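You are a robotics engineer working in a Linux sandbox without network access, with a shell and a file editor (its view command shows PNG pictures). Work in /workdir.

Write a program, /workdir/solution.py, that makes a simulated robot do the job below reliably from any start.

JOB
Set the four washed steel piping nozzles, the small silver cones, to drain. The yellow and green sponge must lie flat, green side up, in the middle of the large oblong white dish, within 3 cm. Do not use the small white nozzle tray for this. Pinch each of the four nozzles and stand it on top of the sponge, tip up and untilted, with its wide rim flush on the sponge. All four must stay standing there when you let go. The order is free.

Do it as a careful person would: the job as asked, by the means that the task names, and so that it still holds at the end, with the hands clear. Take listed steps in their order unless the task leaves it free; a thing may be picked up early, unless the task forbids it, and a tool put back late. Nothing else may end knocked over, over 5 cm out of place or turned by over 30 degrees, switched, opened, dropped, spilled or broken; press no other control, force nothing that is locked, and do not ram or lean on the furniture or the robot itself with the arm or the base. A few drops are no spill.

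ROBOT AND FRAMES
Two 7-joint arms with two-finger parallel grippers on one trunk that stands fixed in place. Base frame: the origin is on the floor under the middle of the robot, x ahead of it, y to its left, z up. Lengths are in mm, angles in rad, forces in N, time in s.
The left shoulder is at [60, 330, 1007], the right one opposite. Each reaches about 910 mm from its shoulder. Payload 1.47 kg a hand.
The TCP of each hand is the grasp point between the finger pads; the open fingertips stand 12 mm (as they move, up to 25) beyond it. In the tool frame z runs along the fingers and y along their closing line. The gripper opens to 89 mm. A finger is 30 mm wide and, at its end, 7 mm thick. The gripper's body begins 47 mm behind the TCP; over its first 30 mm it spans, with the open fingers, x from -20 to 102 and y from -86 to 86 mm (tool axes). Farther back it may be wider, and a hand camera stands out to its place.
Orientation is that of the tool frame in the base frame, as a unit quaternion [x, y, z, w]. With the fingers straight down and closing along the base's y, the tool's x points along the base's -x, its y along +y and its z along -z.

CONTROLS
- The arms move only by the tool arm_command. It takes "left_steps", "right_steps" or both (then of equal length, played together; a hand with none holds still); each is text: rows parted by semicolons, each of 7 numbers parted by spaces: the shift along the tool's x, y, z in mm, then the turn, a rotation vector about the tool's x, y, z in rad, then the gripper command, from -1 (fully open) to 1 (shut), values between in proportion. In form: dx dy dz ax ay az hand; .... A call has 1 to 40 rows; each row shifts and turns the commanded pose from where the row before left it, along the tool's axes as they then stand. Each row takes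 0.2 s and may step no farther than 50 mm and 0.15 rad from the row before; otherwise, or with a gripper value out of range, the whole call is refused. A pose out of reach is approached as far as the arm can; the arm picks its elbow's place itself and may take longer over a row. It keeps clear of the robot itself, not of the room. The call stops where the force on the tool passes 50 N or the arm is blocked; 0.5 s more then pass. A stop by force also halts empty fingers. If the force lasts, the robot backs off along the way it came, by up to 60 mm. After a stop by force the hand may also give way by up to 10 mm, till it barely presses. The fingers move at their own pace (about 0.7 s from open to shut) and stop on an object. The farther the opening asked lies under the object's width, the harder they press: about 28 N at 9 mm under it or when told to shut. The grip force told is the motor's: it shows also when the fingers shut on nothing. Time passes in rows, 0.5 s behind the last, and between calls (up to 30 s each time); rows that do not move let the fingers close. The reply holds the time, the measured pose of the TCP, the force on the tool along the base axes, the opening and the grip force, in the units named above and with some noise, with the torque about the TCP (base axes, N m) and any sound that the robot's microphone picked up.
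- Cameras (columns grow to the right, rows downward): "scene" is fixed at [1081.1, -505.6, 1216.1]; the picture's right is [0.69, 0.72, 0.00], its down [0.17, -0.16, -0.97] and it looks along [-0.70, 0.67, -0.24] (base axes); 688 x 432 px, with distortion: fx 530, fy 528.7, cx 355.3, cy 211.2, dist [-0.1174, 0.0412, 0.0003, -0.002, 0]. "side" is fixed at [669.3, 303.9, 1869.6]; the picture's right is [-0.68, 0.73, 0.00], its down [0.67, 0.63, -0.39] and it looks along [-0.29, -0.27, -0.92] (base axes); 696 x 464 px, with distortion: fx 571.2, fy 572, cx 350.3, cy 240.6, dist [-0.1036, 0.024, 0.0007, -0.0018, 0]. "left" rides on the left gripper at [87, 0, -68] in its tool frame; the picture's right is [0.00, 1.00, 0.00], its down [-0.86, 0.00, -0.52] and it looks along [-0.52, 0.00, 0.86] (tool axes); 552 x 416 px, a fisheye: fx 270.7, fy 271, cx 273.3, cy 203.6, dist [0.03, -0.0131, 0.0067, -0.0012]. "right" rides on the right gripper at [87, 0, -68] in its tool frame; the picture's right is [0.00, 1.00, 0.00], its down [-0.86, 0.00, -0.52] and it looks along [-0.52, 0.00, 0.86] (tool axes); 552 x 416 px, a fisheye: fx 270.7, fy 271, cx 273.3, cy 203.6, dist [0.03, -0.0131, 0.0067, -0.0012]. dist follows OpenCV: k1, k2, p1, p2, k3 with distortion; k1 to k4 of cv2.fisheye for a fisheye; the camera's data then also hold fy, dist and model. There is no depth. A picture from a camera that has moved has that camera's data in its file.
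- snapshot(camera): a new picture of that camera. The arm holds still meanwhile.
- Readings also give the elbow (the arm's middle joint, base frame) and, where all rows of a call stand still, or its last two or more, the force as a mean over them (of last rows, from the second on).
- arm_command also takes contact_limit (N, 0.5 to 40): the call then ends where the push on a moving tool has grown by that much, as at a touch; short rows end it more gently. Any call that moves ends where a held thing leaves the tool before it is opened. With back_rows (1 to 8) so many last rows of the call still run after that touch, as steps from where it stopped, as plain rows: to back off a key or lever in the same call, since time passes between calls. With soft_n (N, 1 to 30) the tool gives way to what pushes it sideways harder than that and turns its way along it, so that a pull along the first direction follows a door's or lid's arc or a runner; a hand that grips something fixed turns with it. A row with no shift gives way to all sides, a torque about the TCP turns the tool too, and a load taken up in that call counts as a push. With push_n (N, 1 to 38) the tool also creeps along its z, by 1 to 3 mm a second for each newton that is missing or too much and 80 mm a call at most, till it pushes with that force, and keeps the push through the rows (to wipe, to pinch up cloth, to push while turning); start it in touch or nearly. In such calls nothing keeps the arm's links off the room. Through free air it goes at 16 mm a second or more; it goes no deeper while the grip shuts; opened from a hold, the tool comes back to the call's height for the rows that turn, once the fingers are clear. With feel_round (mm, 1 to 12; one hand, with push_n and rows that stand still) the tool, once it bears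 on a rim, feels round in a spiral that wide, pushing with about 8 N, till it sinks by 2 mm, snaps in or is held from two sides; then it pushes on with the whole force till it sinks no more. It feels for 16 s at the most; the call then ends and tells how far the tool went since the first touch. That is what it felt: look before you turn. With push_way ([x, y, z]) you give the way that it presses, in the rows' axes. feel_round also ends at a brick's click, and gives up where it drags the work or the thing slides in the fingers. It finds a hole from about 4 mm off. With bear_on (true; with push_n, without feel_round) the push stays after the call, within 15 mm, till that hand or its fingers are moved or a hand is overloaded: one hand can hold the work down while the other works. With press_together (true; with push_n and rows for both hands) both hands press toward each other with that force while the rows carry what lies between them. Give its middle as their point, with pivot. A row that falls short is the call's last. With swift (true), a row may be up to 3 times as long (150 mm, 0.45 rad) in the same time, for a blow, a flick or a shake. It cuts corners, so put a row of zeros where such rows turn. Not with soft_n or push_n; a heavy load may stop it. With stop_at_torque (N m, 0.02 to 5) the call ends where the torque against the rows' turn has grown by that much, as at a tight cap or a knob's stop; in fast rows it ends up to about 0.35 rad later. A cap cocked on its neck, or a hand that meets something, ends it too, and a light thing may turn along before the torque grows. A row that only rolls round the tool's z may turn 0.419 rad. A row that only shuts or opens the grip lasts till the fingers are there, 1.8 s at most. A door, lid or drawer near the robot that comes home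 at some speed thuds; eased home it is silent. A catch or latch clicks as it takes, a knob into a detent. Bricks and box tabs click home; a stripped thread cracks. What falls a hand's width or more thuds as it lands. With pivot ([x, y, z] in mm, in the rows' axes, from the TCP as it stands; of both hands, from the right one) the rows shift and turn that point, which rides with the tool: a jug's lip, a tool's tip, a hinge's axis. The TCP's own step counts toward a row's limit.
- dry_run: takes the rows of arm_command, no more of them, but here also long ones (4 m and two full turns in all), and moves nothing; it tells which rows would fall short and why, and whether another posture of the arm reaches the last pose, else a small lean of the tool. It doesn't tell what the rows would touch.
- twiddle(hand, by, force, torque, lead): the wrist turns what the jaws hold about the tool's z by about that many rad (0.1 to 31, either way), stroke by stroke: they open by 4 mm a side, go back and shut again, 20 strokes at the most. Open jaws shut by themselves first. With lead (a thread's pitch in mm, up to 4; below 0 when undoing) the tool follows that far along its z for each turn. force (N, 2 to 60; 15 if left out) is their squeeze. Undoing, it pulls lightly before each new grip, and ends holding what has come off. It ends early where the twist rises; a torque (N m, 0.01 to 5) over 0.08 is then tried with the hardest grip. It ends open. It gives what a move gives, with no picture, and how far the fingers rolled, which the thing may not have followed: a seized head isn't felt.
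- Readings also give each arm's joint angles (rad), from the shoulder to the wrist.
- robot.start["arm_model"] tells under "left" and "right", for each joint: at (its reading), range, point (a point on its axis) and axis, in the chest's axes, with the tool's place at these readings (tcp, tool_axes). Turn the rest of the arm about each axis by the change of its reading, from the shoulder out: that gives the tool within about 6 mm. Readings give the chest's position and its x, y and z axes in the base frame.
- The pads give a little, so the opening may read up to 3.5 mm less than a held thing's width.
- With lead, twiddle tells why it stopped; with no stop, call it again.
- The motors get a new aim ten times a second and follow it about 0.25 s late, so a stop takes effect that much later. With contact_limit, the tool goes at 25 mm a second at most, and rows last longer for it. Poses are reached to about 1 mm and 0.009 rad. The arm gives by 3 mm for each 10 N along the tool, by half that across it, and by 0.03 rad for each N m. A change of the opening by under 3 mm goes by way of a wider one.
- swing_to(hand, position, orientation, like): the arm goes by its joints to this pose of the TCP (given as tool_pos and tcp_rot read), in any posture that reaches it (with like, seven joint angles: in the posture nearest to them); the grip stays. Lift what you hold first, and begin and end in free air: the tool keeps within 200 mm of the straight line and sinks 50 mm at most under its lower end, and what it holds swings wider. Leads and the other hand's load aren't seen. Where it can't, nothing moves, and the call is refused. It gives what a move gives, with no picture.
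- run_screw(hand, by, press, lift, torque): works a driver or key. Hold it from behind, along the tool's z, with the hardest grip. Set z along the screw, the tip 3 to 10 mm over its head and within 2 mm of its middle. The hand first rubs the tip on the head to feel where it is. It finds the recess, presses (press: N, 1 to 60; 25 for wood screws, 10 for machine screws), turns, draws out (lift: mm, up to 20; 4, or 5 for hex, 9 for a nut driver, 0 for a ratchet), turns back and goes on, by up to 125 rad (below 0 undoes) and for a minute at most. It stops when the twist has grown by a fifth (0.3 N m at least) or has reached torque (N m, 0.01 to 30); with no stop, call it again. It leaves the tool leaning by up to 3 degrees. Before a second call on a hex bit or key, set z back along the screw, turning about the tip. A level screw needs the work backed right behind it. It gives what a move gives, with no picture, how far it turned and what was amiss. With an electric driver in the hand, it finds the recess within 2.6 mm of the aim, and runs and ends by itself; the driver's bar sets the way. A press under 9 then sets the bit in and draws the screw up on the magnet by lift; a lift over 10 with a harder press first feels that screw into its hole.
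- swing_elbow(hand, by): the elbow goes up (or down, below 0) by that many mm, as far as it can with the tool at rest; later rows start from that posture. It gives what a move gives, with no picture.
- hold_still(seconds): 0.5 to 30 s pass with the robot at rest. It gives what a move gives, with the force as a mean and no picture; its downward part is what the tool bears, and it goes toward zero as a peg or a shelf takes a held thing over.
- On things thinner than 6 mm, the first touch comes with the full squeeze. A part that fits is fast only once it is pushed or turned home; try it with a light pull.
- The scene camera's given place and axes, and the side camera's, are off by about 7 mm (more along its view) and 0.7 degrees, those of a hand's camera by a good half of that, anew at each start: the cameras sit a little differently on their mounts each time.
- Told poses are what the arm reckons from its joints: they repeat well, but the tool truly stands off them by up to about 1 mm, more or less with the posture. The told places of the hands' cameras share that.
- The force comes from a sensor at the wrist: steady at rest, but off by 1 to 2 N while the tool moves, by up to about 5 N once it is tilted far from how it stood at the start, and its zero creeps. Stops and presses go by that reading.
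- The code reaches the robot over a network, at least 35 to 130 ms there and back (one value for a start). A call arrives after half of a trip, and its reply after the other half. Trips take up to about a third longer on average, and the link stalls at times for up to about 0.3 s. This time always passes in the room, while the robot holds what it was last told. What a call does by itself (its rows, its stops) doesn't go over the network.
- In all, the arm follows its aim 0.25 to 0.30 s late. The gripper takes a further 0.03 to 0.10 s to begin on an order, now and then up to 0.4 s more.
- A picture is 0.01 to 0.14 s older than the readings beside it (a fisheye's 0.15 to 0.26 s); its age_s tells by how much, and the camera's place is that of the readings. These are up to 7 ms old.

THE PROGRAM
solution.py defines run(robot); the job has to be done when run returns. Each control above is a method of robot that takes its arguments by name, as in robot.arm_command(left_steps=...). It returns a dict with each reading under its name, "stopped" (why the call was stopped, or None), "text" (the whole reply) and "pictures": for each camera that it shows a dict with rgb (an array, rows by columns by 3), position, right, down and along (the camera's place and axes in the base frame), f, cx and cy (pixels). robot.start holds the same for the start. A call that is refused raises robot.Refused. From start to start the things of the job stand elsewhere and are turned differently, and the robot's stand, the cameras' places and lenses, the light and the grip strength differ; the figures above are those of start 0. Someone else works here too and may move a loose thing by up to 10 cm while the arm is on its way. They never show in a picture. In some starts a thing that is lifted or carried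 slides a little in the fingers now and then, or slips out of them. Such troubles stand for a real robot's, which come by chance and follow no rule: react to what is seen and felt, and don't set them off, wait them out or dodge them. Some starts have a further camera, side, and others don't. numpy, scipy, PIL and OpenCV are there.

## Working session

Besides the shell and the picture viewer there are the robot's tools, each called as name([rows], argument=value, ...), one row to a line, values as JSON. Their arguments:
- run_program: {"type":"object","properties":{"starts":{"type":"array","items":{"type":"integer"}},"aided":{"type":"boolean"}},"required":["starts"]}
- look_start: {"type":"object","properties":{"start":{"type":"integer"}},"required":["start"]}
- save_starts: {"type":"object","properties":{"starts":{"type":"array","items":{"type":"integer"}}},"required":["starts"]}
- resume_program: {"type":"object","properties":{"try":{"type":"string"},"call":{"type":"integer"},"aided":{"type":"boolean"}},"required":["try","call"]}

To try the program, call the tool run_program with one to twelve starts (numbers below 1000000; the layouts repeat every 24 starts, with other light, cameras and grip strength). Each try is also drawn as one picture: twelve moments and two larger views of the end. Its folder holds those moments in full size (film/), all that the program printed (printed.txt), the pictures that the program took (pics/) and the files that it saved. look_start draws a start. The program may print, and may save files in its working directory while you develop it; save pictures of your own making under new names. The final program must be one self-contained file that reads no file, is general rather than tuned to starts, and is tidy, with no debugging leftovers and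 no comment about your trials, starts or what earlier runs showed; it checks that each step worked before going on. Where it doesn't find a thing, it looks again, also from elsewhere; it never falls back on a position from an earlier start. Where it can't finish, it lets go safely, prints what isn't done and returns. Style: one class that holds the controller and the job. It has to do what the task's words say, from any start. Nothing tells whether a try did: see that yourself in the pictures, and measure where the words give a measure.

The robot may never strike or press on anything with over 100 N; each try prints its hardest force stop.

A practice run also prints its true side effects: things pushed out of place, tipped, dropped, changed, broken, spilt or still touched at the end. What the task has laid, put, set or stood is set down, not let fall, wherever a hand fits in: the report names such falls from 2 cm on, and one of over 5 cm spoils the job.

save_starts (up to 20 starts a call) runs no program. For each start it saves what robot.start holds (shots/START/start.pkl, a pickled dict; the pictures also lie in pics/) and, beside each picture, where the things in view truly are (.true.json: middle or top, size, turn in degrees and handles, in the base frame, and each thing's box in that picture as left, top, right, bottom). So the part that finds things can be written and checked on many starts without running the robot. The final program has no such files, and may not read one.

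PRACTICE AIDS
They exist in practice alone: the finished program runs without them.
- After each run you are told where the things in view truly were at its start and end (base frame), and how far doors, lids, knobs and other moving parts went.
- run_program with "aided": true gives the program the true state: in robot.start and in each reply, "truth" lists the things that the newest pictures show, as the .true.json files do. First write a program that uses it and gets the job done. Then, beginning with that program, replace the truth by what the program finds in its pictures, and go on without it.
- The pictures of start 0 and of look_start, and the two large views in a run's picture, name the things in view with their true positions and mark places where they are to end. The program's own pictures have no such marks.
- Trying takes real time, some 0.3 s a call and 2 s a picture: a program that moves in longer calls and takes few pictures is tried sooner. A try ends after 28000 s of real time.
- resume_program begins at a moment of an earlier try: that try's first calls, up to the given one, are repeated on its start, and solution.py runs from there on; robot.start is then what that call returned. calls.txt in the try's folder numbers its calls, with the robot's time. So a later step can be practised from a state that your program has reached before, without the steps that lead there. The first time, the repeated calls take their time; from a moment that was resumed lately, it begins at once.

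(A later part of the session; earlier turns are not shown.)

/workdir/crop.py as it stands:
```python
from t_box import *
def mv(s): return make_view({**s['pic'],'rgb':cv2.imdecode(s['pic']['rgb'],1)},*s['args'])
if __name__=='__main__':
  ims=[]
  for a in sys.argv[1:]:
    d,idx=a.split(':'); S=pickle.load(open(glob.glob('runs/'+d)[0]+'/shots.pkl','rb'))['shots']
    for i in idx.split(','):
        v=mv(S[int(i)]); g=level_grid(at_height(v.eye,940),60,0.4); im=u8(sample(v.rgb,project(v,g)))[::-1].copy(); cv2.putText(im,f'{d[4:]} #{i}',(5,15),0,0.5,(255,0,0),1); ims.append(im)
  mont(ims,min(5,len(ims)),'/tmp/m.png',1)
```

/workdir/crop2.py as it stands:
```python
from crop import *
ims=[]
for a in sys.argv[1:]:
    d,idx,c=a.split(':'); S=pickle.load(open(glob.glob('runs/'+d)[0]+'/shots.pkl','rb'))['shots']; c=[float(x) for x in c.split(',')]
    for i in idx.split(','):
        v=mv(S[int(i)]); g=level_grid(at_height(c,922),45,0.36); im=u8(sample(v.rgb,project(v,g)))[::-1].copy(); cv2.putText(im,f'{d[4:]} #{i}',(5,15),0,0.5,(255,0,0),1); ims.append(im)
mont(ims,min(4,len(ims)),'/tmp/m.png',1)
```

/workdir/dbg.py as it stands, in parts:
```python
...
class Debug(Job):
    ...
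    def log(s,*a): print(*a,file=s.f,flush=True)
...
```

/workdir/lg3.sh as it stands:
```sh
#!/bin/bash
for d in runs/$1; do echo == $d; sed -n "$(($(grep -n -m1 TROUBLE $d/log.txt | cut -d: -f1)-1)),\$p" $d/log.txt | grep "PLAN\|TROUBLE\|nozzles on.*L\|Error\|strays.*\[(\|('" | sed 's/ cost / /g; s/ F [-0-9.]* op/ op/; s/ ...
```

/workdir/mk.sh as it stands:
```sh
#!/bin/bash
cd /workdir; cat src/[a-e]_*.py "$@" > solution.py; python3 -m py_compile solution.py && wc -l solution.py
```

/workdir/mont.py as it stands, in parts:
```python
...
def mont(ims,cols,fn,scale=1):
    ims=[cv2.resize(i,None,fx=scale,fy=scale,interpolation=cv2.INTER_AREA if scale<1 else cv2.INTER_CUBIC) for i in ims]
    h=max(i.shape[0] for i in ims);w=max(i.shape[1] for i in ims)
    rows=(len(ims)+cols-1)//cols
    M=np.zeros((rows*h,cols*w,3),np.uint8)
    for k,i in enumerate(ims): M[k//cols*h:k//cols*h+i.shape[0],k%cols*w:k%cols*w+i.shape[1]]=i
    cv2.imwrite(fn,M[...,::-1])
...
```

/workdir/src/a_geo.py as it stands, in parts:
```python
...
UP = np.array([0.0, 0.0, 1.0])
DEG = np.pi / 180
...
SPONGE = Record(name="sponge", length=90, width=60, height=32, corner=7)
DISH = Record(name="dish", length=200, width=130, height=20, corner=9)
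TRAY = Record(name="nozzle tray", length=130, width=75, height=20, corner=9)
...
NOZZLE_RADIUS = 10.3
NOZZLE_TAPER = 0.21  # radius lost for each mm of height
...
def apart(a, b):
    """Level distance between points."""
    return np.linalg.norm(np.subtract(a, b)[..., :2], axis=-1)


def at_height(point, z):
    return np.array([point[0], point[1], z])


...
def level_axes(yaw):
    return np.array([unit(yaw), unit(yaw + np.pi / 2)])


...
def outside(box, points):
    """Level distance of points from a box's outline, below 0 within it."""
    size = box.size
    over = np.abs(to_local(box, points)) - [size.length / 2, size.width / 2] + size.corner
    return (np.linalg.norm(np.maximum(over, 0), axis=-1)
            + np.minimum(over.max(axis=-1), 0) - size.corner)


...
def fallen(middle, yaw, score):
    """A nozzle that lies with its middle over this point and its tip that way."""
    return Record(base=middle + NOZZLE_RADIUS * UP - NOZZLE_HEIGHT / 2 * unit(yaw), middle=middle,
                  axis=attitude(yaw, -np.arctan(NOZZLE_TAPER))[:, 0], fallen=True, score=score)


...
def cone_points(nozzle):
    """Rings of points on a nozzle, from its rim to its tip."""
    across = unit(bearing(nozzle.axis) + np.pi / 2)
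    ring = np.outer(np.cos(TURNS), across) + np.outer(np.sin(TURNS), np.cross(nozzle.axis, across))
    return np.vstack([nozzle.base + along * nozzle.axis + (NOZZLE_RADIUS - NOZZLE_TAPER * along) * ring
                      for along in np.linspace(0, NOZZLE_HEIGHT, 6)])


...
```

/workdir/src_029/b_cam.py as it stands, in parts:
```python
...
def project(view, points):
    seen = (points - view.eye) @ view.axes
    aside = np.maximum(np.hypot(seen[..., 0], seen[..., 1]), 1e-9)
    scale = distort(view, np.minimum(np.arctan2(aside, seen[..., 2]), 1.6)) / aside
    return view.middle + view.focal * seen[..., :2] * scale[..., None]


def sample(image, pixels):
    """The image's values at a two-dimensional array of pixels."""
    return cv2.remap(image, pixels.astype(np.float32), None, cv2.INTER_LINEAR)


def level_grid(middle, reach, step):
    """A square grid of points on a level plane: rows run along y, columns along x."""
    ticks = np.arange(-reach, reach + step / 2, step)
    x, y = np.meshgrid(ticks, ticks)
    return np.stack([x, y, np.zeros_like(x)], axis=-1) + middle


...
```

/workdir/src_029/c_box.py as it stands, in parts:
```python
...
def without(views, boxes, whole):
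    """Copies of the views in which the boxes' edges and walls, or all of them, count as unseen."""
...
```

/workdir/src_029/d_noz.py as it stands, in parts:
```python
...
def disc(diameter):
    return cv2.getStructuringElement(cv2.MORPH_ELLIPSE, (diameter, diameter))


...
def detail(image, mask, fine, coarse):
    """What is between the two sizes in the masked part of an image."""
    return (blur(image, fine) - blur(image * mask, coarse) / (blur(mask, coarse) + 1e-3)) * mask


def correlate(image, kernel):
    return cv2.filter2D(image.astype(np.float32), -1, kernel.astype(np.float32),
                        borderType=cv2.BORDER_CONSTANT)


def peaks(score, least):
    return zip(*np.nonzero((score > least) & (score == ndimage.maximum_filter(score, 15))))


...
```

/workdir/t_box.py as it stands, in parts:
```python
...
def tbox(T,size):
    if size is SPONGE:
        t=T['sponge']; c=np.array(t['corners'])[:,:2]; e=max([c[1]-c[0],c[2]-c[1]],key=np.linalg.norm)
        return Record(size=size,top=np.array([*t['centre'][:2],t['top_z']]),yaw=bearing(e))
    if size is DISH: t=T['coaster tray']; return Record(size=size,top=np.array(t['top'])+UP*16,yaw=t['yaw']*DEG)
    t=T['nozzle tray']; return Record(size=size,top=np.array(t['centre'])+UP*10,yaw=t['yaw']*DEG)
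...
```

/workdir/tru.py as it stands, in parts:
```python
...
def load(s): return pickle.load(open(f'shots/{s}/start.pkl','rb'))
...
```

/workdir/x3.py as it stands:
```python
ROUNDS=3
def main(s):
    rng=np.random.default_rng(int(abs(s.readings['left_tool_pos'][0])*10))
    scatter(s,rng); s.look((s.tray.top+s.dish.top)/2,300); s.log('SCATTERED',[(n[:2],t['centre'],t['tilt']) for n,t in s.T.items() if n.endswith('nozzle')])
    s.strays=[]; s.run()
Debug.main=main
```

run_program(starts=[130,132,134,138,139,147,148,152], aided=true)

```text
start 130: the program ran to its end; ended at 320 s after 173 calls; force stops 0; side effects: none; picture: runs/030_start130/film.png
truly, at the start (base frame, mm): sponge middle [525.0, -86.0, 926.0]; coaster tray top [601.0, 92.0, 914.0], turned -84.0 degrees; star nozzle middle [665.0, -227.0, 931.0], turned 135.0 degrees; round nozzle middle [644.0, -206.0, 931.0], turned 135.0 degrees; leaf nozzle middle [623.0, -185.0, 931.0], turned 135.0 degrees; fluted nozzle middle [602.0, -163.0, 931.0], turned 135.0 degrees; white dish middle [601.0, 92.0, 920.0], turned -84.0 degrees; nozzle tray middle [634.0, -195.0, 920.0], turned 135.0 degrees
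truly, at the end (base frame, mm): sponge middle [602.0, 91.0, 930.0]; coaster tray top [601.0, 92.0, 914.0], turned -84.0 degrees; star nozzle middle [589.0, 63.0, 963.0], turned -128.0 degrees; round nozzle middle [588.0, 96.0, 963.0], turned -102.0 degrees; leaf nozzle middle [617.0, 85.0, 963.0], turned -128.0 degrees; fluted nozzle middle [617.0, 118.0, 963.0], turned -144.0 degrees
truly, parts that move: top kitchen unit drawer slides from 0 (shut) to 475 (open) mm: 0 at the start, 0 to 0 on the way, 0 at the end
The four nozzles drain on the sponge.

start 132: the program ran to its end; ended at 342 s after 210 calls; force stops 0; side effects: nozzle round tipped; picture: runs/030_start132/film.png
truly, at the start (base frame, mm): sponge middle [371.0, 179.0, 926.0]; coaster tray top [557.0, 247.0, 914.0], turned 145.0 degrees; star nozzle middle [556.0, -115.0, 931.0], turned 135.0 degrees; round nozzle middle [535.0, -94.0, 931.0], turned 135.0 degrees; leaf nozzle middle [514.0, -73.0, 931.0], turned 135.0 degrees; fluted nozzle middle [493.0, -52.0, 931.0], turned 135.0 degrees; nozzle tray middle [525.0, -83.0, 920.0], turned 135.0 degrees; white dish middle [557.0, 247.0, 920.0], turned 145.0 degrees
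truly, at the end (base frame, mm): sponge middle [537.0, 252.0, 930.0]; coaster tray top [557.0, 247.0, 914.0], turned 146.0 degrees; star nozzle middle [558.0, -113.0, 931.0], turned 135.0 degrees; round nozzle middle [649.0, 234.0, 920.0], turned 74.0 degrees; leaf nozzle middle [529.0, 266.0, 963.0], turned 175.0 degrees; fluted nozzle middle [565.0, 262.0, 963.0], turned 171.0 degrees
truly, parts that move: top kitchen unit drawer slides from 0 (shut) to 475 (open) mm: 0 at the start, 0 to 0 on the way, 0 at the end; second kitchen unit drawer slides from 0 (shut) to 475 (open) mm: 0 at the start, 0 to 0 on the way, 0 at the end
Looking again, as the fingers did not get down beside the thing.
Looking again, as the fingers did not get down beside the thing.
Not done: 2 of the nozzles do not stand on the sponge.

start 134: the program ran to its end; ended at 497 s after 294 calls; force stops 0; side effects: none; picture: runs/030_start134/film.png
truly, at the start (base frame, mm): sponge middle [376.0, 109.0, 926.0]; coaster tray top [605.0, 214.0, 914.0], turned 103.0 degrees; star nozzle middle [561.0, -182.0, 931.0], turned 135.0 degrees; round nozzle middle [540.0, -161.0, 931.0], turned 135.0 degrees; leaf nozzle middle [518.0, -139.0, 931.0], turned 135.0 degrees; fluted nozzle middle [497.0, -118.0, 931.0], turned 135.0 degrees; nozzle tray middle [529.0, -150.0, 920.0], turned 135.0 degrees; white dish middle [605.0, 214.0, 920.0], turned 103.0 degrees
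truly, at the end (base frame, mm): sponge middle [606.0, 211.0, 930.0]; coaster tray top [605.0, 214.0, 914.0], turned 103.0 degrees; star nozzle middle [561.0, -182.0, 931.0], turned 135.0 degrees; round nozzle middle [610.0, 194.0, 963.0], turned 143.0 degrees; leaf nozzle middle [600.0, 226.0, 963.0], turned 162.0 degrees; fluted nozzle middle [635.0, 214.0, 963.0], turned 163.0 degrees
truly, parts that move: top kitchen unit drawer slides from 0 (shut) to 475 (open) mm: 0 at the start, 0 to 0 on the way, 0 at the end; second kitchen unit drawer slides from 0 (shut) to 475 (open) mm: 0 at the start, 0 to 0 on the way, 0 at the end; third kitchen unit drawer slides from 0 (shut) to 475 (open) mm: 0 at the start, 0 to 0 on the way, 0 at the end
Not done: 1 of the nozzles do not stand on the sponge.

start 138: the program ran to its end; ended at 378 s after 213 calls; force stops 0; side effects: nozzle fluted tipped; picture: runs/030_start138/film.png
truly, at the start (base frame, mm): sponge middle [434.0, -37.0, 926.0]; coaster tray top [595.0, 165.0, 914.0], turned 75.0 degrees; star nozzle middle [667.0, -146.0, 931.0], turned 135.0 degrees; round nozzle middle [646.0, -125.0, 931.0], turned 135.0 degrees; leaf nozzle middle [624.0, -104.0, 931.0], turned 135.0 degrees; fluted nozzle middle [603.0, -83.0, 931.0], turned 135.0 degrees; white dish middle [595.0, 165.0, 920.0], turned 75.0 degrees; nozzle tray middle [635.0, -115.0, 920.0], turned 135.0 degrees
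truly, at the end (base frame, mm): sponge middle [596.0, 187.0, 930.0]; coaster tray top [595.0, 165.0, 914.0], turned 75.0 degrees; star nozzle middle [667.0, -146.0, 931.0], turned 135.0 degrees; round nozzle middle [646.0, -125.0, 931.0], turned 135.0 degrees; leaf nozzle middle [608.0, 217.0, 963.0], turned -140.0 degrees; fluted nozzle middle [535.0, 102.0, 922.0], turned -67.0 degrees
truly, parts that move: top kitchen unit drawer slides from 0 (shut) to 475 (open) mm: 0 at the start, 0 to 0 on the way, 0 at the end
Looking again, as the right hand has no room or reach for a grip.
Looking again, as the left hand has no room or reach for a grip.
Not done: 3 of the nozzles do not stand on the sponge.

start 139: the program ran to its end; ended at 402 s after 250 calls; force stops 0; side effects: nozzle round tipped; picture: runs/030_start139/film.png
truly, at the start (base frame, mm): sponge middle [453.0, 15.0, 926.0]; coaster tray top [617.0, 274.0, 914.0], turned -168.0 degrees; star nozzle middle [603.0, -94.0, 931.0], turned 135.0 degrees; round nozzle middle [582.0, -73.0, 931.0], turned 135.0 degrees; leaf nozzle middle [561.0, -52.0, 931.0], turned 135.0 degrees; fluted nozzle middle [540.0, -30.0, 931.0], turned 135.0 degrees; nozzle tray middle [571.0, -62.0, 920.0], turned 135.0 degrees; white dish middle [617.0, 274.0, 920.0], turned -168.0 degrees
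truly, at the end (base frame, mm): sponge middle [636.0, 284.0, 930.0]; coaster tray top [617.0, 274.0, 914.0], turned -168.0 degrees; star nozzle middle [603.0, -94.0, 931.0], turned 135.0 degrees; round nozzle middle [588.0, 220.0, 920.0], turned -47.0 degrees; leaf nozzle middle [628.0, 296.0, 963.0], turned 179.0 degrees; fluted nozzle middle [665.0, 295.0, 963.0], turned 180.0 degrees
truly, parts that move: top kitchen unit drawer slides from 0 (shut) to 475 (open) mm: 0 at the start, 0 to 0 on the way, 0 at the end; second kitchen unit drawer slides from 0 (shut) to 475 (open) mm: 0 at the start, 0 to 0 on the way, 0 at the end
Looking again, as the left hand has no room or reach for a grip.
Looking again, as the right hand has no room or reach for a grip.
Not done: 2 of the nozzles do not stand on the sponge.

start 147: the program ran to its end; ended at 359 s after 215 calls; force stops 0; side effects: nozzle round tipped; picture: runs/030_start147/film.png
truly, at the start (base frame, mm): sponge middle [530.0, -71.0, 926.0]; coaster tray top [653.0, 116.0, 914.0], turned 68.0 degrees; star nozzle middle [561.0, -252.0, 931.0], turned 135.0 degrees; round nozzle middle [540.0, -231.0, 931.0], turned 135.0 degrees; leaf nozzle middle [519.0, -209.0, 931.0], turned 135.0 degrees; fluted nozzle middle [498.0, -188.0, 931.0], turned 135.0 degrees; nozzle tray middle [530.0, -220.0, 920.0], turned 135.0 degrees; white dish middle [653.0, 116.0, 920.0], turned 68.0 degrees
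truly, at the end (base frame, mm): sponge middle [668.0, 131.0, 930.0]; coaster tray top [653.0, 116.0, 914.0], turned 68.0 degrees; star nozzle middle [562.0, -251.0, 931.0], turned 135.0 degrees; round nozzle middle [577.0, 59.0, 928.0], turned 134.0 degrees; leaf nozzle middle [685.0, 125.0, 963.0], turned -139.0 degrees; fluted nozzle middle [682.0, 158.0, 963.0], turned -142.0 degrees
truly, parts that move: top kitchen unit drawer slides from 0 (shut) to 475 (open) mm: 0 at the start, 0 to 0 on the way, 0 at the end
Looking again, as the right hand has no room or reach for a grip.
Looking again, as the left hand has no room or reach for a grip.
Not done: 2 of the nozzles do not stand on the sponge.

start 148: the program ran to its end; ended at 280 s after 175 calls; force stops 0; side effects: none; picture: runs/030_start148/film.png
truly, at the start (base frame, mm): sponge middle [373.0, -2.0, 926.0]; coaster tray top [598.0, 134.0, 914.0], turned 131.0 degrees; star nozzle middle [559.0, -50.0, 931.0], turned 135.0 degrees; round nozzle middle [538.0, -29.0, 931.0], turned 135.0 degrees; leaf nozzle middle [517.0, -8.0, 931.0], turned 135.0 degrees; fluted nozzle middle [496.0, 13.0, 931.0], turned 135.0 degrees; nozzle tray middle [528.0, -18.0, 920.0], turned 135.0 degrees; white dish middle [598.0, 134.0, 920.0], turned 131.0 degrees
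truly, at the end (base frame, mm): sponge middle [598.0, 133.0, 930.0]; coaster tray top [598.0, 134.0, 914.0], turned 131.0 degrees; star nozzle middle [567.0, 129.0, 963.0], turned -168.0 degrees; round nozzle middle [602.0, 118.0, 963.0], turned 152.0 degrees; leaf nozzle middle [592.0, 149.0, 963.0], turned 162.0 degrees; fluted nozzle middle [628.0, 138.0, 963.0], turned 162.0 degrees
truly, parts that move: top kitchen unit drawer slides from 0 (shut) to 475 (open) mm: 0 at the start, 0 to 0 on the way, 0 at the end; second kitchen unit drawer slides from 0 (shut) to 475 (open) mm: 0 at the start, 0 to 0 on the way, 0 at the end
The four nozzles drain on the sponge.

start 152: the program ran to its end; ended at 263 s after 161 calls; force stops 0; side effects: none; picture: runs/030_start152/film.png
truly, at the start (base frame, mm): sponge middle [421.0, 218.0, 926.0]; coaster tray top [660.0, 118.0, 914.0], turned -55.0 degrees; star nozzle middle [626.0, -45.0, 931.0], turned 135.0 degrees; round nozzle middle [605.0, -24.0, 931.0], turned 135.0 degrees; leaf nozzle middle [584.0, -3.0, 931.0], turned 135.0 degrees; fluted nozzle middle [563.0, 18.0, 931.0], turned 135.0 degrees; nozzle tray middle [595.0, -13.0, 920.0], turned 135.0 degrees; white dish middle [660.0, 118.0, 920.0], turned -55.0 degrees; top kitchen unit drawer middle [577.0, 96.0, 788.0], slid to 0.0 (shut 0.0, open 475.0)
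truly, at the end (base frame, mm): sponge middle [661.0, 120.0, 930.0]; coaster tray top [660.0, 118.0, 914.0], turned -55.0 degrees; star nozzle middle [631.0, 120.0, 963.0], turned -179.0 degrees; round nozzle middle [662.0, 102.0, 963.0], turned 117.0 degrees; leaf nozzle middle [657.0, 131.0, 963.0], turned 154.0 degrees; fluted nozzle middle [691.0, 118.0, 963.0], turned 153.0 degrees
truly, parts that move: top kitchen unit drawer slides from 0 (shut) to 475 (open) mm: 0 at the start, 0 to 0 on the way, 0 at the end; second kitchen unit drawer slides from 0 (shut) to 475 (open) mm: 0 at the start, 0 to 0 on the way, 0 at the end
The four nozzles drain on the sponge.
```

```bash
cd /workdir && for s in 132 138 139 147; do echo == $s; sed -n '/SCATT/,$p' runs/030_start$s/log.txt | grep "SCATT\|PLAN\|TROUBLE\|strays.*185\|('\|take.*force" | sed 's/ cost / /g; s/ F [-0-9.]* op/ op/; s/J[-0-9.,]*//; s/stopped in row [0-9]* ([a-z ]*)://; s/  */ /g; s/\.[0-9],/,/g' | cut -c1-175 | head -12; done; sed -i 's/^ROUNDS=3/ROUNDS=18/' x3.py; ./mk.sh dbg.py x5.py x3.py
```

```text
== 132
SCATTERED [('st', [558, -113, 931.0], 0), ('ro', [649, 233, 920.0], 103), ('le', [551, 259, 963.0], 0), ('fl', [588, 256, 963.0], 0)]
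 strays #47 [651. 240.] (185, 50) [([649, 240, 910.6], 'L6', 0.35)]
PLAN lean 0 off [ 8. 0. 26.] pick 20.7 tw 15 place 5.1 tw -78 lean 0 0.4s
 226.1 take l 625 237 957.8 h6 l0 e21.2 op 30.8 0.1 the force 
TROUBLE the fingers did not get down beside the thing
 strays #60 [651. 240.] (185, 50) [([649, 240, 910.6], 'L0', 0.32)]
PLAN lean 0 off [ 8. 0. 26.] pick 14.8 tw 9 place 5.1 tw -78 lean 0 0.4s
 272.7 take l 625 240 960.0 h-0 l-0 e23.4 op 26.8 0.1 the force 
TROUBLE the fingers did not get down beside the thing
 strays #73 [650. 242.] (185, 50) [([648, 241, 910.6], 'L0', 0.33)]
PLAN lean 15 off [-5.8 0. 29.5] pick 0.0 tw 4 place 2.2 tw 4 lean 15 0.0s
 321.9 take l 558 246 941.7 h-6 l15 op 52.0 7.1 ('fluted n', [589, 255, 963], 1)
== 138
SCATTERED [('st', [667, -146, 931.0], 0), ('ro', [646, -125, 931.0], 0), ('le', [599, 189, 963.0], 0), ('fl', [535, 102, 922.0], 99)]
 strays #50 [529. 101.] (185, 50) [([531, 106, 914.1], 'L-144', 0.55)]
TROUBLE the right hand has no room or reach for a grip
 strays #63 [533. 103.] (185, 50) [([533, 102, 914.1], 'L-144', 0.52)]
TROUBLE the left hand has no room or reach for a grip
 strays #76 [532. 106.] (185, 50) [([532, 106, 914.1], 'L-144', 0.54)]
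PLAN lean 15 off [-5.8 0. 29.5] pick 0.0 tw 2 place 0.0 tw 1 lean 15 0.0s
 356.4 take r 586 158 946.2 h45 l15 op 52.1 6.5 ('leaf noz', [601, 190, 963], 1)
 358.4 carry r 592 185 973.8 h45 l15 e2.4 op 51.7 4.7 ('sponge', [595, 187, 956], None) ('leaf noz', [610, 217, 988], 4)
 362.2 lower r 593 186 947.0 h45 l15 e4.9 op 51.7 5.6 the forc ('sponge', [596, 188, 930], None) ('leaf noz', [609, 218, 963], 1)
== 139
SCATTERED [('st', [603, -94, 931.0], 0), ('ro', [588, 220, 920.0], 103), ('le', [611, 286, 963.0], 0), ('fl', [649, 285, 963.0], 0)]
 strays #47 [561. 384.] (185, 50) []
 strays #51 [563. 355.] (185, 50) []
 strays #59 [586. 221.] (185, 50) [([586, 220, 913.2], 'L-144', 0.45)]
 strays #63 [619. 341.] (185, 50) []
TROUBLE the left hand has no room or reach for a grip
 strays #81 [586. 223.] (185, 50) [([586, 222, 913.0], 'L-138', 0.56)]
TROUBLE the right hand has no room or reach for a grip
 strays #94 [586. 220.] (185, 50) [([586, 220, 913.0], 'L-144', 0.41)]
PLAN lean 25 off [-10.2 0. 29.7] pick 20.4 tw 3 place 3.9 tw 2 lean 25 0.0s
 383.0 take l 617 273 946.5 h-3 l25 op 51.5 6.0 ('leaf noz', [612, 284, 963], 0) ('fluted n', [651, 284, 963], 0)
 384.9 carry l 632 284 974.0 h-3 l25 e2.3 op 51.5 5.5 ('sponge', [636, 284, 955], None) ('leaf noz', [628, 292, 989], 5) ('fluted n', [668, 293, 988], 5)
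== 147
SCATTERED [('st', [562, -251, 931.0], 0), ('ro', [577, 59, 928.0], 76), ('le', [658, 102, 963.0], 0), ('fl', [657, 135, 963.0], 0)]
 strays #52 [576. 59.] (185, 50) [([577, 62, 913.4], 'L-138', 0.32)]
TROUBLE the right hand has no room or reach for a grip
 strays #65 [578. 58.] (185, 50) [([580, 57, 913.4], 'L-150', 0.25)]
TROUBLE the left hand has no room or reach for a grip
 strays #78 [578. 60.] (185, 50) [([578, 59, 913.4], 'L-144', 0.33)]
PLAN lean 20 off [-8. 0. 29.8] pick 0.5 tw 2 place 4.4 tw 2 lean 20 0.0s
 337.1 take r 642 105 945.9 h39 l20 op 52.0 6.3 ('leaf noz', [659, 104, 963], 0) ('fluted n', [659, 135, 963], 1)
 339.2 carry r 667 129 973.6 h39 l20 e2.5 op 51.6 5.5 ('sponge', [669, 131, 956], None) ('leaf noz', [683, 130, 989], 5) ('fluted n', [686, 159, 988], 4)
 342.6 lower r 667 128 945.5 h39 l20 e3.4 op 52.0 5.9 ('sponge', [669, 131, 930], None) ('leaf noz', [684, 127, 963], 1) ('fluted n', [684, 159, 963], 0)
 345.3 let_go r 667 128 944.7 h39 l20 op 80.0 0.1 ('leaf noz', [685, 125, 963], 0) ('fluted n', [682, 158, 963], 0)
1293 solution.py
```

run_program(starts=[132,138,139,147], aided=true)

```text
start 132: the program ran to its end; ended at 316 s after 195 calls; force stops 0; side effects: none; picture: runs/031_start132/film.png
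truly, at the start (base frame, mm): sponge middle [371.0, 179.0, 926.0]; coaster tray top [557.0, 247.0, 914.0], turned 145.0 degrees; star nozzle middle [556.0, -115.0, 931.0], turned 135.0 degrees; round nozzle middle [535.0, -94.0, 931.0], turned 135.0 degrees; leaf nozzle middle [514.0, -73.0, 931.0], turned 135.0 degrees; fluted nozzle middle [493.0, -52.0, 931.0], turned 135.0 degrees; nozzle tray middle [525.0, -83.0, 920.0], turned 135.0 degrees; white dish middle [557.0, 247.0, 920.0], turned 145.0 degrees
truly, at the end (base frame, mm): sponge middle [557.0, 246.0, 930.0]; coaster tray top [557.0, 247.0, 914.0], turned 145.0 degrees; star nozzle middle [530.0, 234.0, 963.0], turned -156.0 degrees; round nozzle middle [567.0, 234.0, 963.0], turned 125.0 degrees; leaf nozzle middle [550.0, 260.0, 963.0], turned 174.0 degrees; fluted nozzle middle [586.0, 257.0, 963.0], turned 175.0 degrees
truly, parts that move: top kitchen unit drawer slides from 0 (shut) to 475 (open) mm: 0 at the start, 0 to 0 on the way, 0 at the end; second kitchen unit drawer slides from 0 (shut) to 475 (open) mm: 0 at the start, 0 to 0 on the way, 0 at the end
The four nozzles drain on the sponge.

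start 138: the program ran to its end; ended at 3442 s after 2105 calls; force stops 0; side effects: nozzle round tipped; picture: runs/031_start138/film.png
truly, at the start (base frame, mm): sponge middle [434.0, -37.0, 926.0]; coaster tray top [595.0, 165.0, 914.0], turned 75.0 degrees; star nozzle middle [667.0, -146.0, 931.0], turned 135.0 degrees; round nozzle middle [646.0, -125.0, 931.0], turned 135.0 degrees; leaf nozzle middle [624.0, -104.0, 931.0], turned 135.0 degrees; fluted nozzle middle [603.0, -83.0, 931.0], turned 135.0 degrees; white dish middle [595.0, 165.0, 920.0], turned 75.0 degrees; nozzle tray middle [635.0, -115.0, 920.0], turned 135.0 degrees
truly, at the end (base frame, mm): sponge middle [582.0, 197.0, 930.0]; coaster tray top [586.0, 177.0, 914.0], turned 84.0 degrees; star nozzle middle [566.0, 198.0, 963.0], turned -141.0 degrees; round nozzle middle [530.0, 129.0, 920.0], turned -172.0 degrees; leaf nozzle middle [599.0, 198.0, 963.0], turned -134.0 degrees; fluted nozzle middle [589.0, 229.0, 963.0], turned -132.0 degrees
truly, parts that move: top kitchen unit drawer slides from 0 (shut) to 475 (open) mm: 0 at the start, 0 to 0 on the way, 0 at the end; tap spout turns from 0 (shut) to 60 (open) degrees: 0 at the start, 0 to 0 on the way, 0 at the end
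Looking again, as the right hand has no room or reach for a grip.
Looking again, as the left hand has no room or reach for a grip.
Looking again, as nothing is between the fingers.
Looking again, as nothing is between the fingers.
Looking again, as no further nozzle is to be seen.
Looking again, as no further nozzle is to be seen.
Looking again, as no further nozzle is to be seen.
Looking again, as no further nozzle is to be seen.
Looking again, as no further nozzle is to be seen.
Looking again, as no further nozzle is to be seen.
Looking again, as no further nozzle is to be seen.
Looking again, as no further nozzle is to be seen.
Looking again, as no further nozzle is to be seen.
Looking again, as no further nozzle is to be seen.
Not done: 1 of the nozzles do not stand on the sponge.

start 139: the program ran to its end; ended at 365 s after 227 calls; force stops 0; side effects: none; picture: runs/031_start139/film.png
truly, at the start (base frame, mm): sponge middle [453.0, 15.0, 926.0]; coaster tray top [617.0, 274.0, 914.0], turned -168.0 degrees; star nozzle middle [603.0, -94.0, 931.0], turned 135.0 degrees; round nozzle middle [582.0, -73.0, 931.0], turned 135.0 degrees; leaf nozzle middle [561.0, -52.0, 931.0], turned 135.0 degrees; fluted nozzle middle [540.0, -30.0, 931.0], turned 135.0 degrees; nozzle tray middle [571.0, -62.0, 920.0], turned 135.0 degrees; white dish middle [617.0, 274.0, 920.0], turned -168.0 degrees
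truly, at the end (base frame, mm): sponge middle [618.0, 275.0, 930.0]; coaster tray top [617.0, 274.0, 914.0], turned -168.0 degrees; star nozzle middle [592.0, 264.0, 963.0], turned -146.0 degrees; round nozzle middle [628.0, 263.0, 963.0], turned -94.0 degrees; leaf nozzle middle [644.0, 287.0, 963.0], turned -178.0 degrees; fluted nozzle middle [611.0, 289.0, 963.0], turned 141.0 degrees
truly, parts that move: top kitchen unit drawer slides from 0 (shut) to 475 (open) mm: 0 at the start, 0 to 0 on the way, 0 at the end; second kitchen unit drawer slides from 0 (shut) to 475 (open) mm: 0 at the start, 0 to 0 on the way, 0 at the end
Looking again, as nothing is between the fingers.
The four nozzles drain on the sponge.

start 147: the program ran to its end; ended at 296 s after 181 calls; force stops 0; side effects: none; picture: runs/031_start147/film.png
truly, at the start (base frame, mm): sponge middle [530.0, -71.0, 926.0]; coaster tray top [653.0, 116.0, 914.0], turned 68.0 degrees; star nozzle middle [561.0, -252.0, 931.0], turned 135.0 degrees; round nozzle middle [540.0, -231.0, 931.0], turned 135.0 degrees; leaf nozzle middle [519.0, -209.0, 931.0], turned 135.0 degrees; fluted nozzle middle [498.0, -188.0, 931.0], turned 135.0 degrees; nozzle tray middle [530.0, -220.0, 920.0], turned 135.0 degrees; white dish middle [653.0, 116.0, 920.0], turned 68.0 degrees
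truly, at the end (base frame, mm): sponge middle [642.0, 106.0, 930.0]; coaster tray top [653.0, 116.0, 914.0], turned 68.0 degrees; star nozzle middle [627.0, 80.0, 963.0], turned -116.0 degrees; round nozzle middle [627.0, 112.0, 963.0], turned 153.0 degrees; leaf nozzle middle [658.0, 100.0, 963.0], turned -143.0 degrees; fluted nozzle middle [657.0, 132.0, 963.0], turned -144.0 degrees
truly, parts that move: top kitchen unit drawer slides from 0 (shut) to 475 (open) mm: 0 at the start, 0 to 0 on the way, 0 at the end
The four nozzles drain on the sponge.
```

```bash
cd /workdir && sed -n '/SCATT/,$p' runs/031_start138/log.txt | grep "SCATT\|PLAN\|TROUBLE\|strays.*185\|strays.*\[(\[5[23]\|('\|take.*force" | sed 's/ cost / /g; s/ F [-0-9.]* op/ op/; s/J[-0-9.,]*//; s/stopped in row [0-9]* ([a-z ]*)://; s/  */ /g; s/\.[0-9],/,/g' | cut -c1-165 | head -32; python3 crop2.py 030_start132:44,45,46,47:649,235
```

```text
SCATTERED [('st', [667, -147, 931.0], 0), ('ro', [524, 100, 929.0], 76), ('le', [604, 156, 963.0], 0), ('fl', [599, 188, 963.0], 0)]
 strays #52 [584. 124.] (225, 125) [([524, 99, 913.9], 'L-132', 0.25)]
 strays #56 [525. 99.] (185, 50) [([525, 101, 913.9], 'L-132', 0.36)]
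TROUBLE the right hand has no room or reach for a grip
 strays #65 [526. 101.] (225, 125) [([525, 103, 913.9], 'L-132', 0.31)]
 strays #69 [525. 104.] (185, 50) [([526, 103, 913.9], 'L-132', 0.34)]
TROUBLE the left hand has no room or reach for a grip
 strays #78 [527. 103.] (225, 125) [([525, 101, 913.9], 'L-132', 0.27)]
 strays #82 [526. 101.] (185, 50) [([525, 100, 913.9], 'L-132', 0.33)]
PLAN lean 15 off [-5.8 0. 29.5] pick 0.1 tw 2 place 0.0 tw 1 lean 15 0.0s
 373.4 take r 587 158 946.8 h45 l15 op 52.1 6.2 ('leaf noz', [604, 158, 963], 0) ('fluted n', [601, 188, 963], 0)
 375.4 carry r 593 185 973.7 h45 l15 e2.3 op 51.7 5.2 ('sponge', [595, 187, 955], None) ('leaf noz', [609, 187, 988], 5) ('fluted n', [608, 215, 987], 4)
 379.0 lower r 593 185 947.6 h44 l15 e5.7 op 52.1 5.9 the forc ('sponge', [596, 187, 930], None) ('leaf noz', [611, 186, 963], 1) ('fluted n', [608, 216, 963], 1)
 380.5 let_go r 593 185 947.5 h45 l15 op 80.0 0.1 ('leaf noz', [611, 184, 963], 0) ('fluted n', [605, 215, 963], 0)
 strays #93 [526. 101.] (225, 125) [([526, 100, 913.9], 'L-132', 0.31)]
 strays #97 [526. 101.] (185, 50) [([526, 101, 913.9], 'L-132', 0.33)]
PLAN lean 40 off [ -2.1 -15.2 36.3] pick 29.7 tw -99 place 0.5 tw 3 lean 40 0.3s
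 430.1 take r 513 123 946.1 h-54 l40 op 26.5 1.0 ('sponge', [583, 197, 930], None) ('coaster ', [586, 177, 914], None) ('round no', [525, 98, 930], 70) ('leaf noz', 
TROUBLE nothing is between the fingers
 strays #120 [573. 47.] (225, 125) [([528, 98, 913.9], 'L-132', 0.25)]
 strays #124 [529. 98.] (185, 50) [([528, 98, 913.9], 'L-132', 0.33)]
PLAN lean 0 off [ 0. 0. 24.3] pick 0.1 tw 5 place 0.1 tw 7 lean 0 0.0s
 strays #133 [529. 98.] (225, 125) [([529, 98, 913.9], 'L-132', 0.25)]
 strays #137 [530. 98.] (185, 50) [([529, 98, 913.9], 'L-132', 0.31)]
PLAN lean 0 off [-8. 0. 26.] pick 22.9 tw 5 place 4.3 tw -71 lean 0 0.3s
 578.2 take r 547 117 939.3 h48 l-0 e0.8 op 26.9 0.0 ('round no', [527, 96, 930], 71)
 579.5 take r 547 117 939.3 h48 l-0 op 10.7 0.0 ('round no', [523, 108, 934], 42)
TROUBLE nothing is between the fingers
 strays #146 [529. 98.] (225, 125) [([525, 94, 913.9], 'U', -46.84)]
 strays #150 [526. 94.] (185, 50) [([525, 107, 913.9], 'L126', 0.25)]
PLAN lean 0 off [ 0. 0. 24.3] pick 0.1 tw -6 place 0.0 tw -6 lean 0 0.0s
 634.1 roll_clear r 548 108 958.4 h36 l0 e1.0 op 0.0 22.8 ('round no', [532, 116, 933], 50)
```

```bash
cd /workdir && sed -n '/634.1 roll/,$p' runs/031_start138/log.txt | grep "PLAN\|TROUBLE\|strays\|('\|notice" | sed 's/ cost / /g; s/ F [-0-9.]* op/ op/; s/J[-0-9.,]*//; s/  */ /g; s/\.[0-9],/,/g' | cut -c1-135 | head -14; python3 crop2.py 030_start132:44,45,46,47:649,235 031_start138:156,157,158,159,160,161,162,163:530,129 031_start138:53,54,55,56:524,100
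```

```text
 634.1 roll_clear r 548 108 958.4 h36 l0 e1.0 op 0.0 22.8 ('round no', [532, 116, 933], 50)
 635.6 roll_clear r 548 108 996.5 h36 l-0 e2.0 op 0.0 22.9 ('round no', [530, 129, 920], 103)
 notice #151 dish (array([585, 176, 929.9]), np.float64(84.2)) 0.0s
 notice #153 sponge (array([581, 197, 945.9]), np.float64(413.3)) 0.0s
 notice #155 nozzle tray (array([ 634, -114, 929.9]), np.float64(-44.9)) 0.0s
 strays #159 [525. 108.] (225, 125) []
 strays #163 [547. 117.] (225, 125) []
 strays #167 [467. 123.] (225, 125) []
 strays #171 [581. 134.] (225, 125) []
 strays #175 [573. 47.] (225, 125) []
 strays #179 [602. 80.] (225, 125) []
 strays #183 [590. 219.] (225, 125) []
 strays #187 [542. -23.] (225, 125) []
 strays #191 [480. 253.] (225, 125) []
```

View /tmp/m.png

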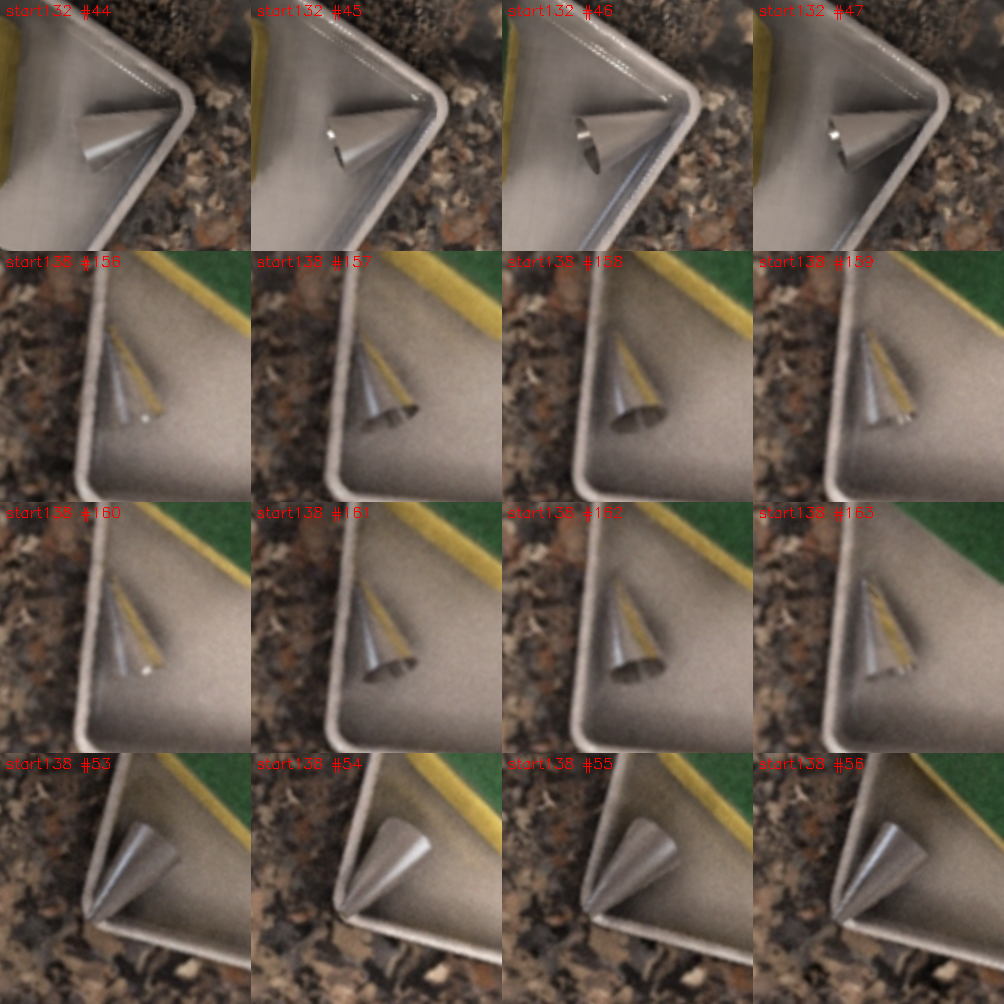

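```bash
cd /workdir && cat > t20.py <<'E'
from crop import *
import gc,collections
D=[]
for d in sorted(glob.glob('runs/0[1-3]*')):
    try: P=pickle.load(open(d+'/shots.pkl','rb')); V=P['shots']; V[0]['args']; V[0]['pic']['rgb']
    except Exception: continue
    i=0; seen=collections.Counter(); neg=0
    while i<len(V)-3:
        if not all(v['tag']==V[i]['tag'] and v['tag'].startswith(('strays_near','search')) for v in V[i:i+4]): i+=1; continue
        G=V[i:i+4]; T=G[-1]['T']; c=np.mean([g['pic']['position'] for g in G],axis=0); i+=4
        try: B=[tbox(T,s) for s in (SPONGE,DISH,TRAY)]
        except Exception: continue
        N=[(n[:4],t) for n,t in T.items() if n.endswith('nozzle')]
        L=[(n,t) for n,t in N if t['tilt']>95 and apart(t['centre'],c)<95]
        key=(tuple((n,int(t['centre'][0]//6),int(t['centre'][1]//6)) for n,t in L),c[2]>1115)
        seen[key]+=1
        if seen[key]>(2 if L else 3): continue
        D.append(dict(d=d[5:],i=i-1,G=[{k:g[k] for k in('pic','args')} for g in G],B=[(b.top,b.yaw) for b in B],N=N,L=L,c=c))
    del V,P; gc.collect()
pickle.dump(D,open('/tmp/D.pkl','wb')); print(len(D),sum(len(s['L']) for s in D)); print([s['L'] for s in D if s['L']][-1])
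E
python3 t20.py; ls -la /tmp/D.pkl
```

```text
236 137
[('roun', {'name': 'round nozzle', 'centre': [530.0, 129.0, 920.0], 'size': [22.0, 21.0, 34.0], 'yaw': -172.0, 'tilt': 103, 'foot_top_z': [902.0, 939.0]})]
-rw-r--r-- 1 agent agent 403089148 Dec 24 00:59 /tmp/D.pkl
```

```bash
cd /workdir && ./mk.sh >/dev/null; cat > t21.py <<'E'
from crop import *
D=pickle.load(open('/tmp/D.pkl','rb')); O=[]
for s in D:
    B=[Record(size=z,top=t,yaw=y) for z,(t,y) in zip((SPONGE,DISH,TRAY),s['B'])]
    V=without([mv(g) for g in s['G']],B,False)
    def patch(c,reach,z):
        grid=level_grid(at_height(c,z),reach,0.75); px=[project(v,grid+UP*NOZZLE_RADIUS) for v in V]
        return dict(d=s['d'],i=s['i'],c=at_height(c,z),reach=reach,h=s['c'][2],B=B,N=s['N'],rgb=np.array([sample(v.rgb,p) for v,p in zip(V,px)],np.float16),seen=np.array([cv2.erode(sample(v.free,p),disc(5))>0.99 for v,p in zip(V,px)]))
    for n,t in s['L']:
        c=np.array(t['centre']); w=next((b.size.name[-4:] for b in B if outside(b,c)<0),'gran')
        O.append({**patch(c,48,946 if w=='onge' else 914),'w':w,'n':n})
    if min(outside(b,s['c']) for b in B[1:])<40 and len(O)%2: O.append({**patch(s['c'],105,914),'w':None})
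    s['G']=None
for o in O: o['B']=[(b.top,b.yaw) for b in o['B']]
pickle.dump(O,open('/tmp/O.pkl','wb')); import collections; print(collections.Counter(o['w'] for o in O))
E
python3 t21.py; cat > t22.py <<'E'
from crop import *
np.set_printoptions(precision=2,suppress=True,linewidth=220)
O=pickle.load(open('/tmp/O.pkl','rb'))
def cones(o,col=0,eps=0.03,side=0,rimw=0,taper=NOZZLE_TAPER,R=NOZZLE_RADIUS,endw=1):
    step, half = 0.75, 17; grid=level_grid(o['c'],o['reach'],step); seen=o['seen']; rgb=o['rgb'].astype(np.float32)
    chans=[rgb.mean(-1)] if not col else [rgb[...,:2].mean(-1),rgb[...,2]] if col==1 else [rgb[...,k] for k in range(3)]
    doubled=0
    for ch in chans:
        dy, dx = (np.array([detail(slope, mask, 0.7, 3) for slope, mask in zip(slopes, seen)]) for slopes in np.gradient(np.log(ch+10), axis=(1, 2)))
        doubled = doubled+(dx + 1j * dy) ** 2/len(chans)
    doubled /= (np.abs(doubled) + eps ** 2) * np.maximum(seen.sum(axis=0), 2)
    direction, strength = doubled.sum(axis=0), np.abs(doubled).sum(axis=0)
    yaws, scores = np.arange(0, 360, 6) * DEG, []
    for yaw in yaws:
        along, across = (level_grid(0 * UP, 33, step) @ level_axes(yaw).T).transpose(2, 0, 1)
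        radius = R - taper * (along + half)
        body = (np.abs(along - 2) < half - 2) & (np.abs(across) < radius)
        ends = (np.abs(np.abs(along) - half - 9) < 6) & (np.abs(across) < 7)
        sides = (np.abs(along) < half - 2) & (np.abs(np.abs(across) - radius - 4.5) < 2.5)
        rim = (np.abs(along + half - 1) < 2.5) & (np.abs(across) < 8)
        streak = -np.exp(2j * (yaw - np.arctan2(across * taper, radius) * body))
        zones = body & (across < 0), body & (across > 0), ends
        fit=lambda zone:correlate(direction.real, streak.real * zone) + correlate(direction.imag, streak.imag * zone)
        fits = [fit(zone) for zone in zones]
        flanks = [2 * f - correlate(strength, zone) for f, zone in zip(fits, zones[:2])]
        sc=sum(flanks) / 2 + np.minimum(*flanks) - endw*np.maximum(fits[2], 0)
        if side: sc=sc-side*np.maximum(fit(sides),0)
        if rimw: sc=sc-rimw*fit(rim)
        scores.append(sc / body.sum())
    best, yaw = np.max(scores, axis=0), yaws[np.argmax(scores, axis=0)]
    return [fallen(grid[at], yaw[at], best[at]) for at in peaks(best, -0.1)]
def ev(**kw):
    import collections; R=collections.defaultdict(list); F=collections.defaultdict(list); res=[]
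    for o in O:
        C=cones(o,**kw); B=[Record(size=z,top=t,yaw=y) for z,(t,y) in zip((SPONGE,DISH,TRAY),o['B'])]
        if o['w']:
            b=max([c for c in C if apart(c.middle,o['c'])<18],key=lambda c:c.score,default=None); res.append((o,b))
            R[o['w']].append((b.score,apart(b.middle,o['c'])) if b else (-1,99))
        else:
            for c in C:
                if apart(c.middle,o['c'])<85 and outside(B[0],c.middle)>0 and all(apart(c.middle,t['centre'])>(22 if t['tilt']>5 else 0) for n,t in o['N']): F[min(outside(b,c.middle) for b in B)<0].append(c.score)
    print(kw)
    for w,r in R.items():
        r=np.array(r); print(' ',w,len(r),'low',np.sort(r[:,0])[:6],'med %.2f err %.1f'%(np.median(r[:,0]),np.median(r[:,1])),np.sort(r[:,1])[::-1][:7].round())
    print('  false in',np.sort(F[True])[::-1][:5],'out',np.sort(F[False])[::-1][:5],flush=True); return res
if __name__=='__main__':
    for a in sys.argv[1:]: ev(**eval('dict(%s)'%a))
E
export OMP_NUM_THREADS=1; time (python3 t22.py col=0 col=1,side=1 > /tmp/a & python3 t22.py col=1 col=1,rimw=1.5 > /tmp/b; wait); cat /tmp/a /tmp/b
```

```text
Counter({'gran': 99, None: 55, 'dish': 36, 'onge': 1, 'tray': 1})
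{'col': 0}
  gran 99 low [-1.   -1.   -1.   -0.1  -0.08 -0.08] med 0.26 err 1.7 [99. 99. 99.  5.  5.  4.  4.]
  onge 1 low [0.47] med 0.47 err 2.7 [3.]
  dish 36 low [0.14 0.14 0.14 0.16 0.17 0.17] med 0.33 err 4.8 [10.  9.  9.  8.  8.  8.  8.]
  tray 1 low [0.36] med 0.36 err 8.1 [8.]
  false in [0.16 0.12 0.11 0.1  0.1 ] out [0.11 0.02 0.01 0.   0.  ]
{'col': 1, 'side': 1}
  gran 99 low [-1.   -1.   -0.09 -0.09 -0.07 -0.07] med 0.24 err 1.7 [99. 99.  4.  4.  4.  4.  3.]
  onge 1 low [0.34] med 0.34 err 6.0 [6.]
  dish 36 low [0.09 0.11 0.13 0.18 0.18 0.19] med 0.27 err 5.8 [10. 10.  8.  8.  8.  8.  8.]
  tray 1 low [0.23] med 0.23 err 8.5 [8.]
  false in [0.15 0.11 0.1  0.1  0.1 ] out [0.1  0.02 0.   0.   0.  ]
{'col': 1}
  gran 99 low [-1.   -1.   -0.09 -0.09 -0.07 -0.06] med 0.27 err 1.7 [99. 99.  5.  5.  4.  4.  4.]
  onge 1 low [0.47] med 0.47 err 2.7 [3.]
  dish 36 low [0.13 0.14 0.15 0.22 0.23 0.23] med 0.35 err 4.6 [10.  8.  8.  8.  8.  8.  8.]
  tray 1 low [0.36] med 0.36 err 8.1 [8.]
  false in [0.16 0.12 0.11 0.1  0.1 ] out [0.1  0.02 0.01 0.   0.  ]
{'col': 1, 'rimw': 1.5}
  gran 99 low [-1.   -1.   -0.08 -0.06 -0.06 -0.06] med 0.31 err 1.7 [99. 99.  5.  4.  4.  3.  3.]
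  onge 1 low [0.45] med 0.45 err 1.7 [2.]
  dish 36 low [0.14 0.17 0.18 0.22 0.24 0.25] med 0.35 err 3.4 [9. 8. 8. 8. 8. 8. 8.]
  tray 1 low [0.34] med 0.34 err 8.5 [8.]
  false in [0.21 0.2  0.2  0.2  0.19] out [0.03 0.02 0.02 0.01 0.01]
real	7m19.886s
user	14m16.036s
sys	0m11.953s
```

```bash
cd /workdir && cat > t23.py <<'E'
from t22 import *
import t22
t22.O[:]=[o for o in O if o['w'] in('dish','tray','onge')]
for a in sys.argv[1:]: res=ev(**eval('dict(%s)'%a))
ims=[]; done=set()
for o,b in sorted(res,key=lambda r:r[0]['h']):
    k=(o['d'],*(o['c'][:2]//8))
    if k in done: continue
    done.add(k)
    im=(o['rgb'].astype(np.float32)*(0.6+0.4*o['seen'][...,None])).mean(0)[20:-20,20:-20]; im=cv2.resize(u8(im*1.2),None,fx=2.2,fy=2.2,interpolation=cv2.INTER_CUBIC)
    P=lambda p:((p-o['c'])[...,:2]/0.75*2.2+len(im)/2).astype(np.int32)
    cv2.polylines(im,[cv2.convexHull(P(cone_points(b)))],True,(255,0,0),1); cv2.circle(im,tuple(map(int,P(o['c']))),2,(0,255,255),-1)
    im=im[::-1].copy(); cv2.putText(im,'%s %s %.2f e%.0f'%(o['d'][1:3]+'_'+o['d'][9:],o['n'][:2],b.score,apart(b.middle,o['c'])),(3,12),0,0.45,(255,255,0),1); ims.append(im)
mont(ims,6,'/tmp/m.png',1)
E
python3 t23.py col=1,rimw=1.5
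```

```text
{'col': 1, 'rimw': 1.5}
  onge 1 low [0.45] med 0.45 err 1.7 [2.]
  dish 36 low [0.14 0.17 0.18 0.22 0.24 0.25] med 0.35 err 3.4 [9. 8. 8. 8. 8. 8. 8.]
  tray 1 low [0.34] med 0.34 err 8.5 [8.]
  false in [] out []
```

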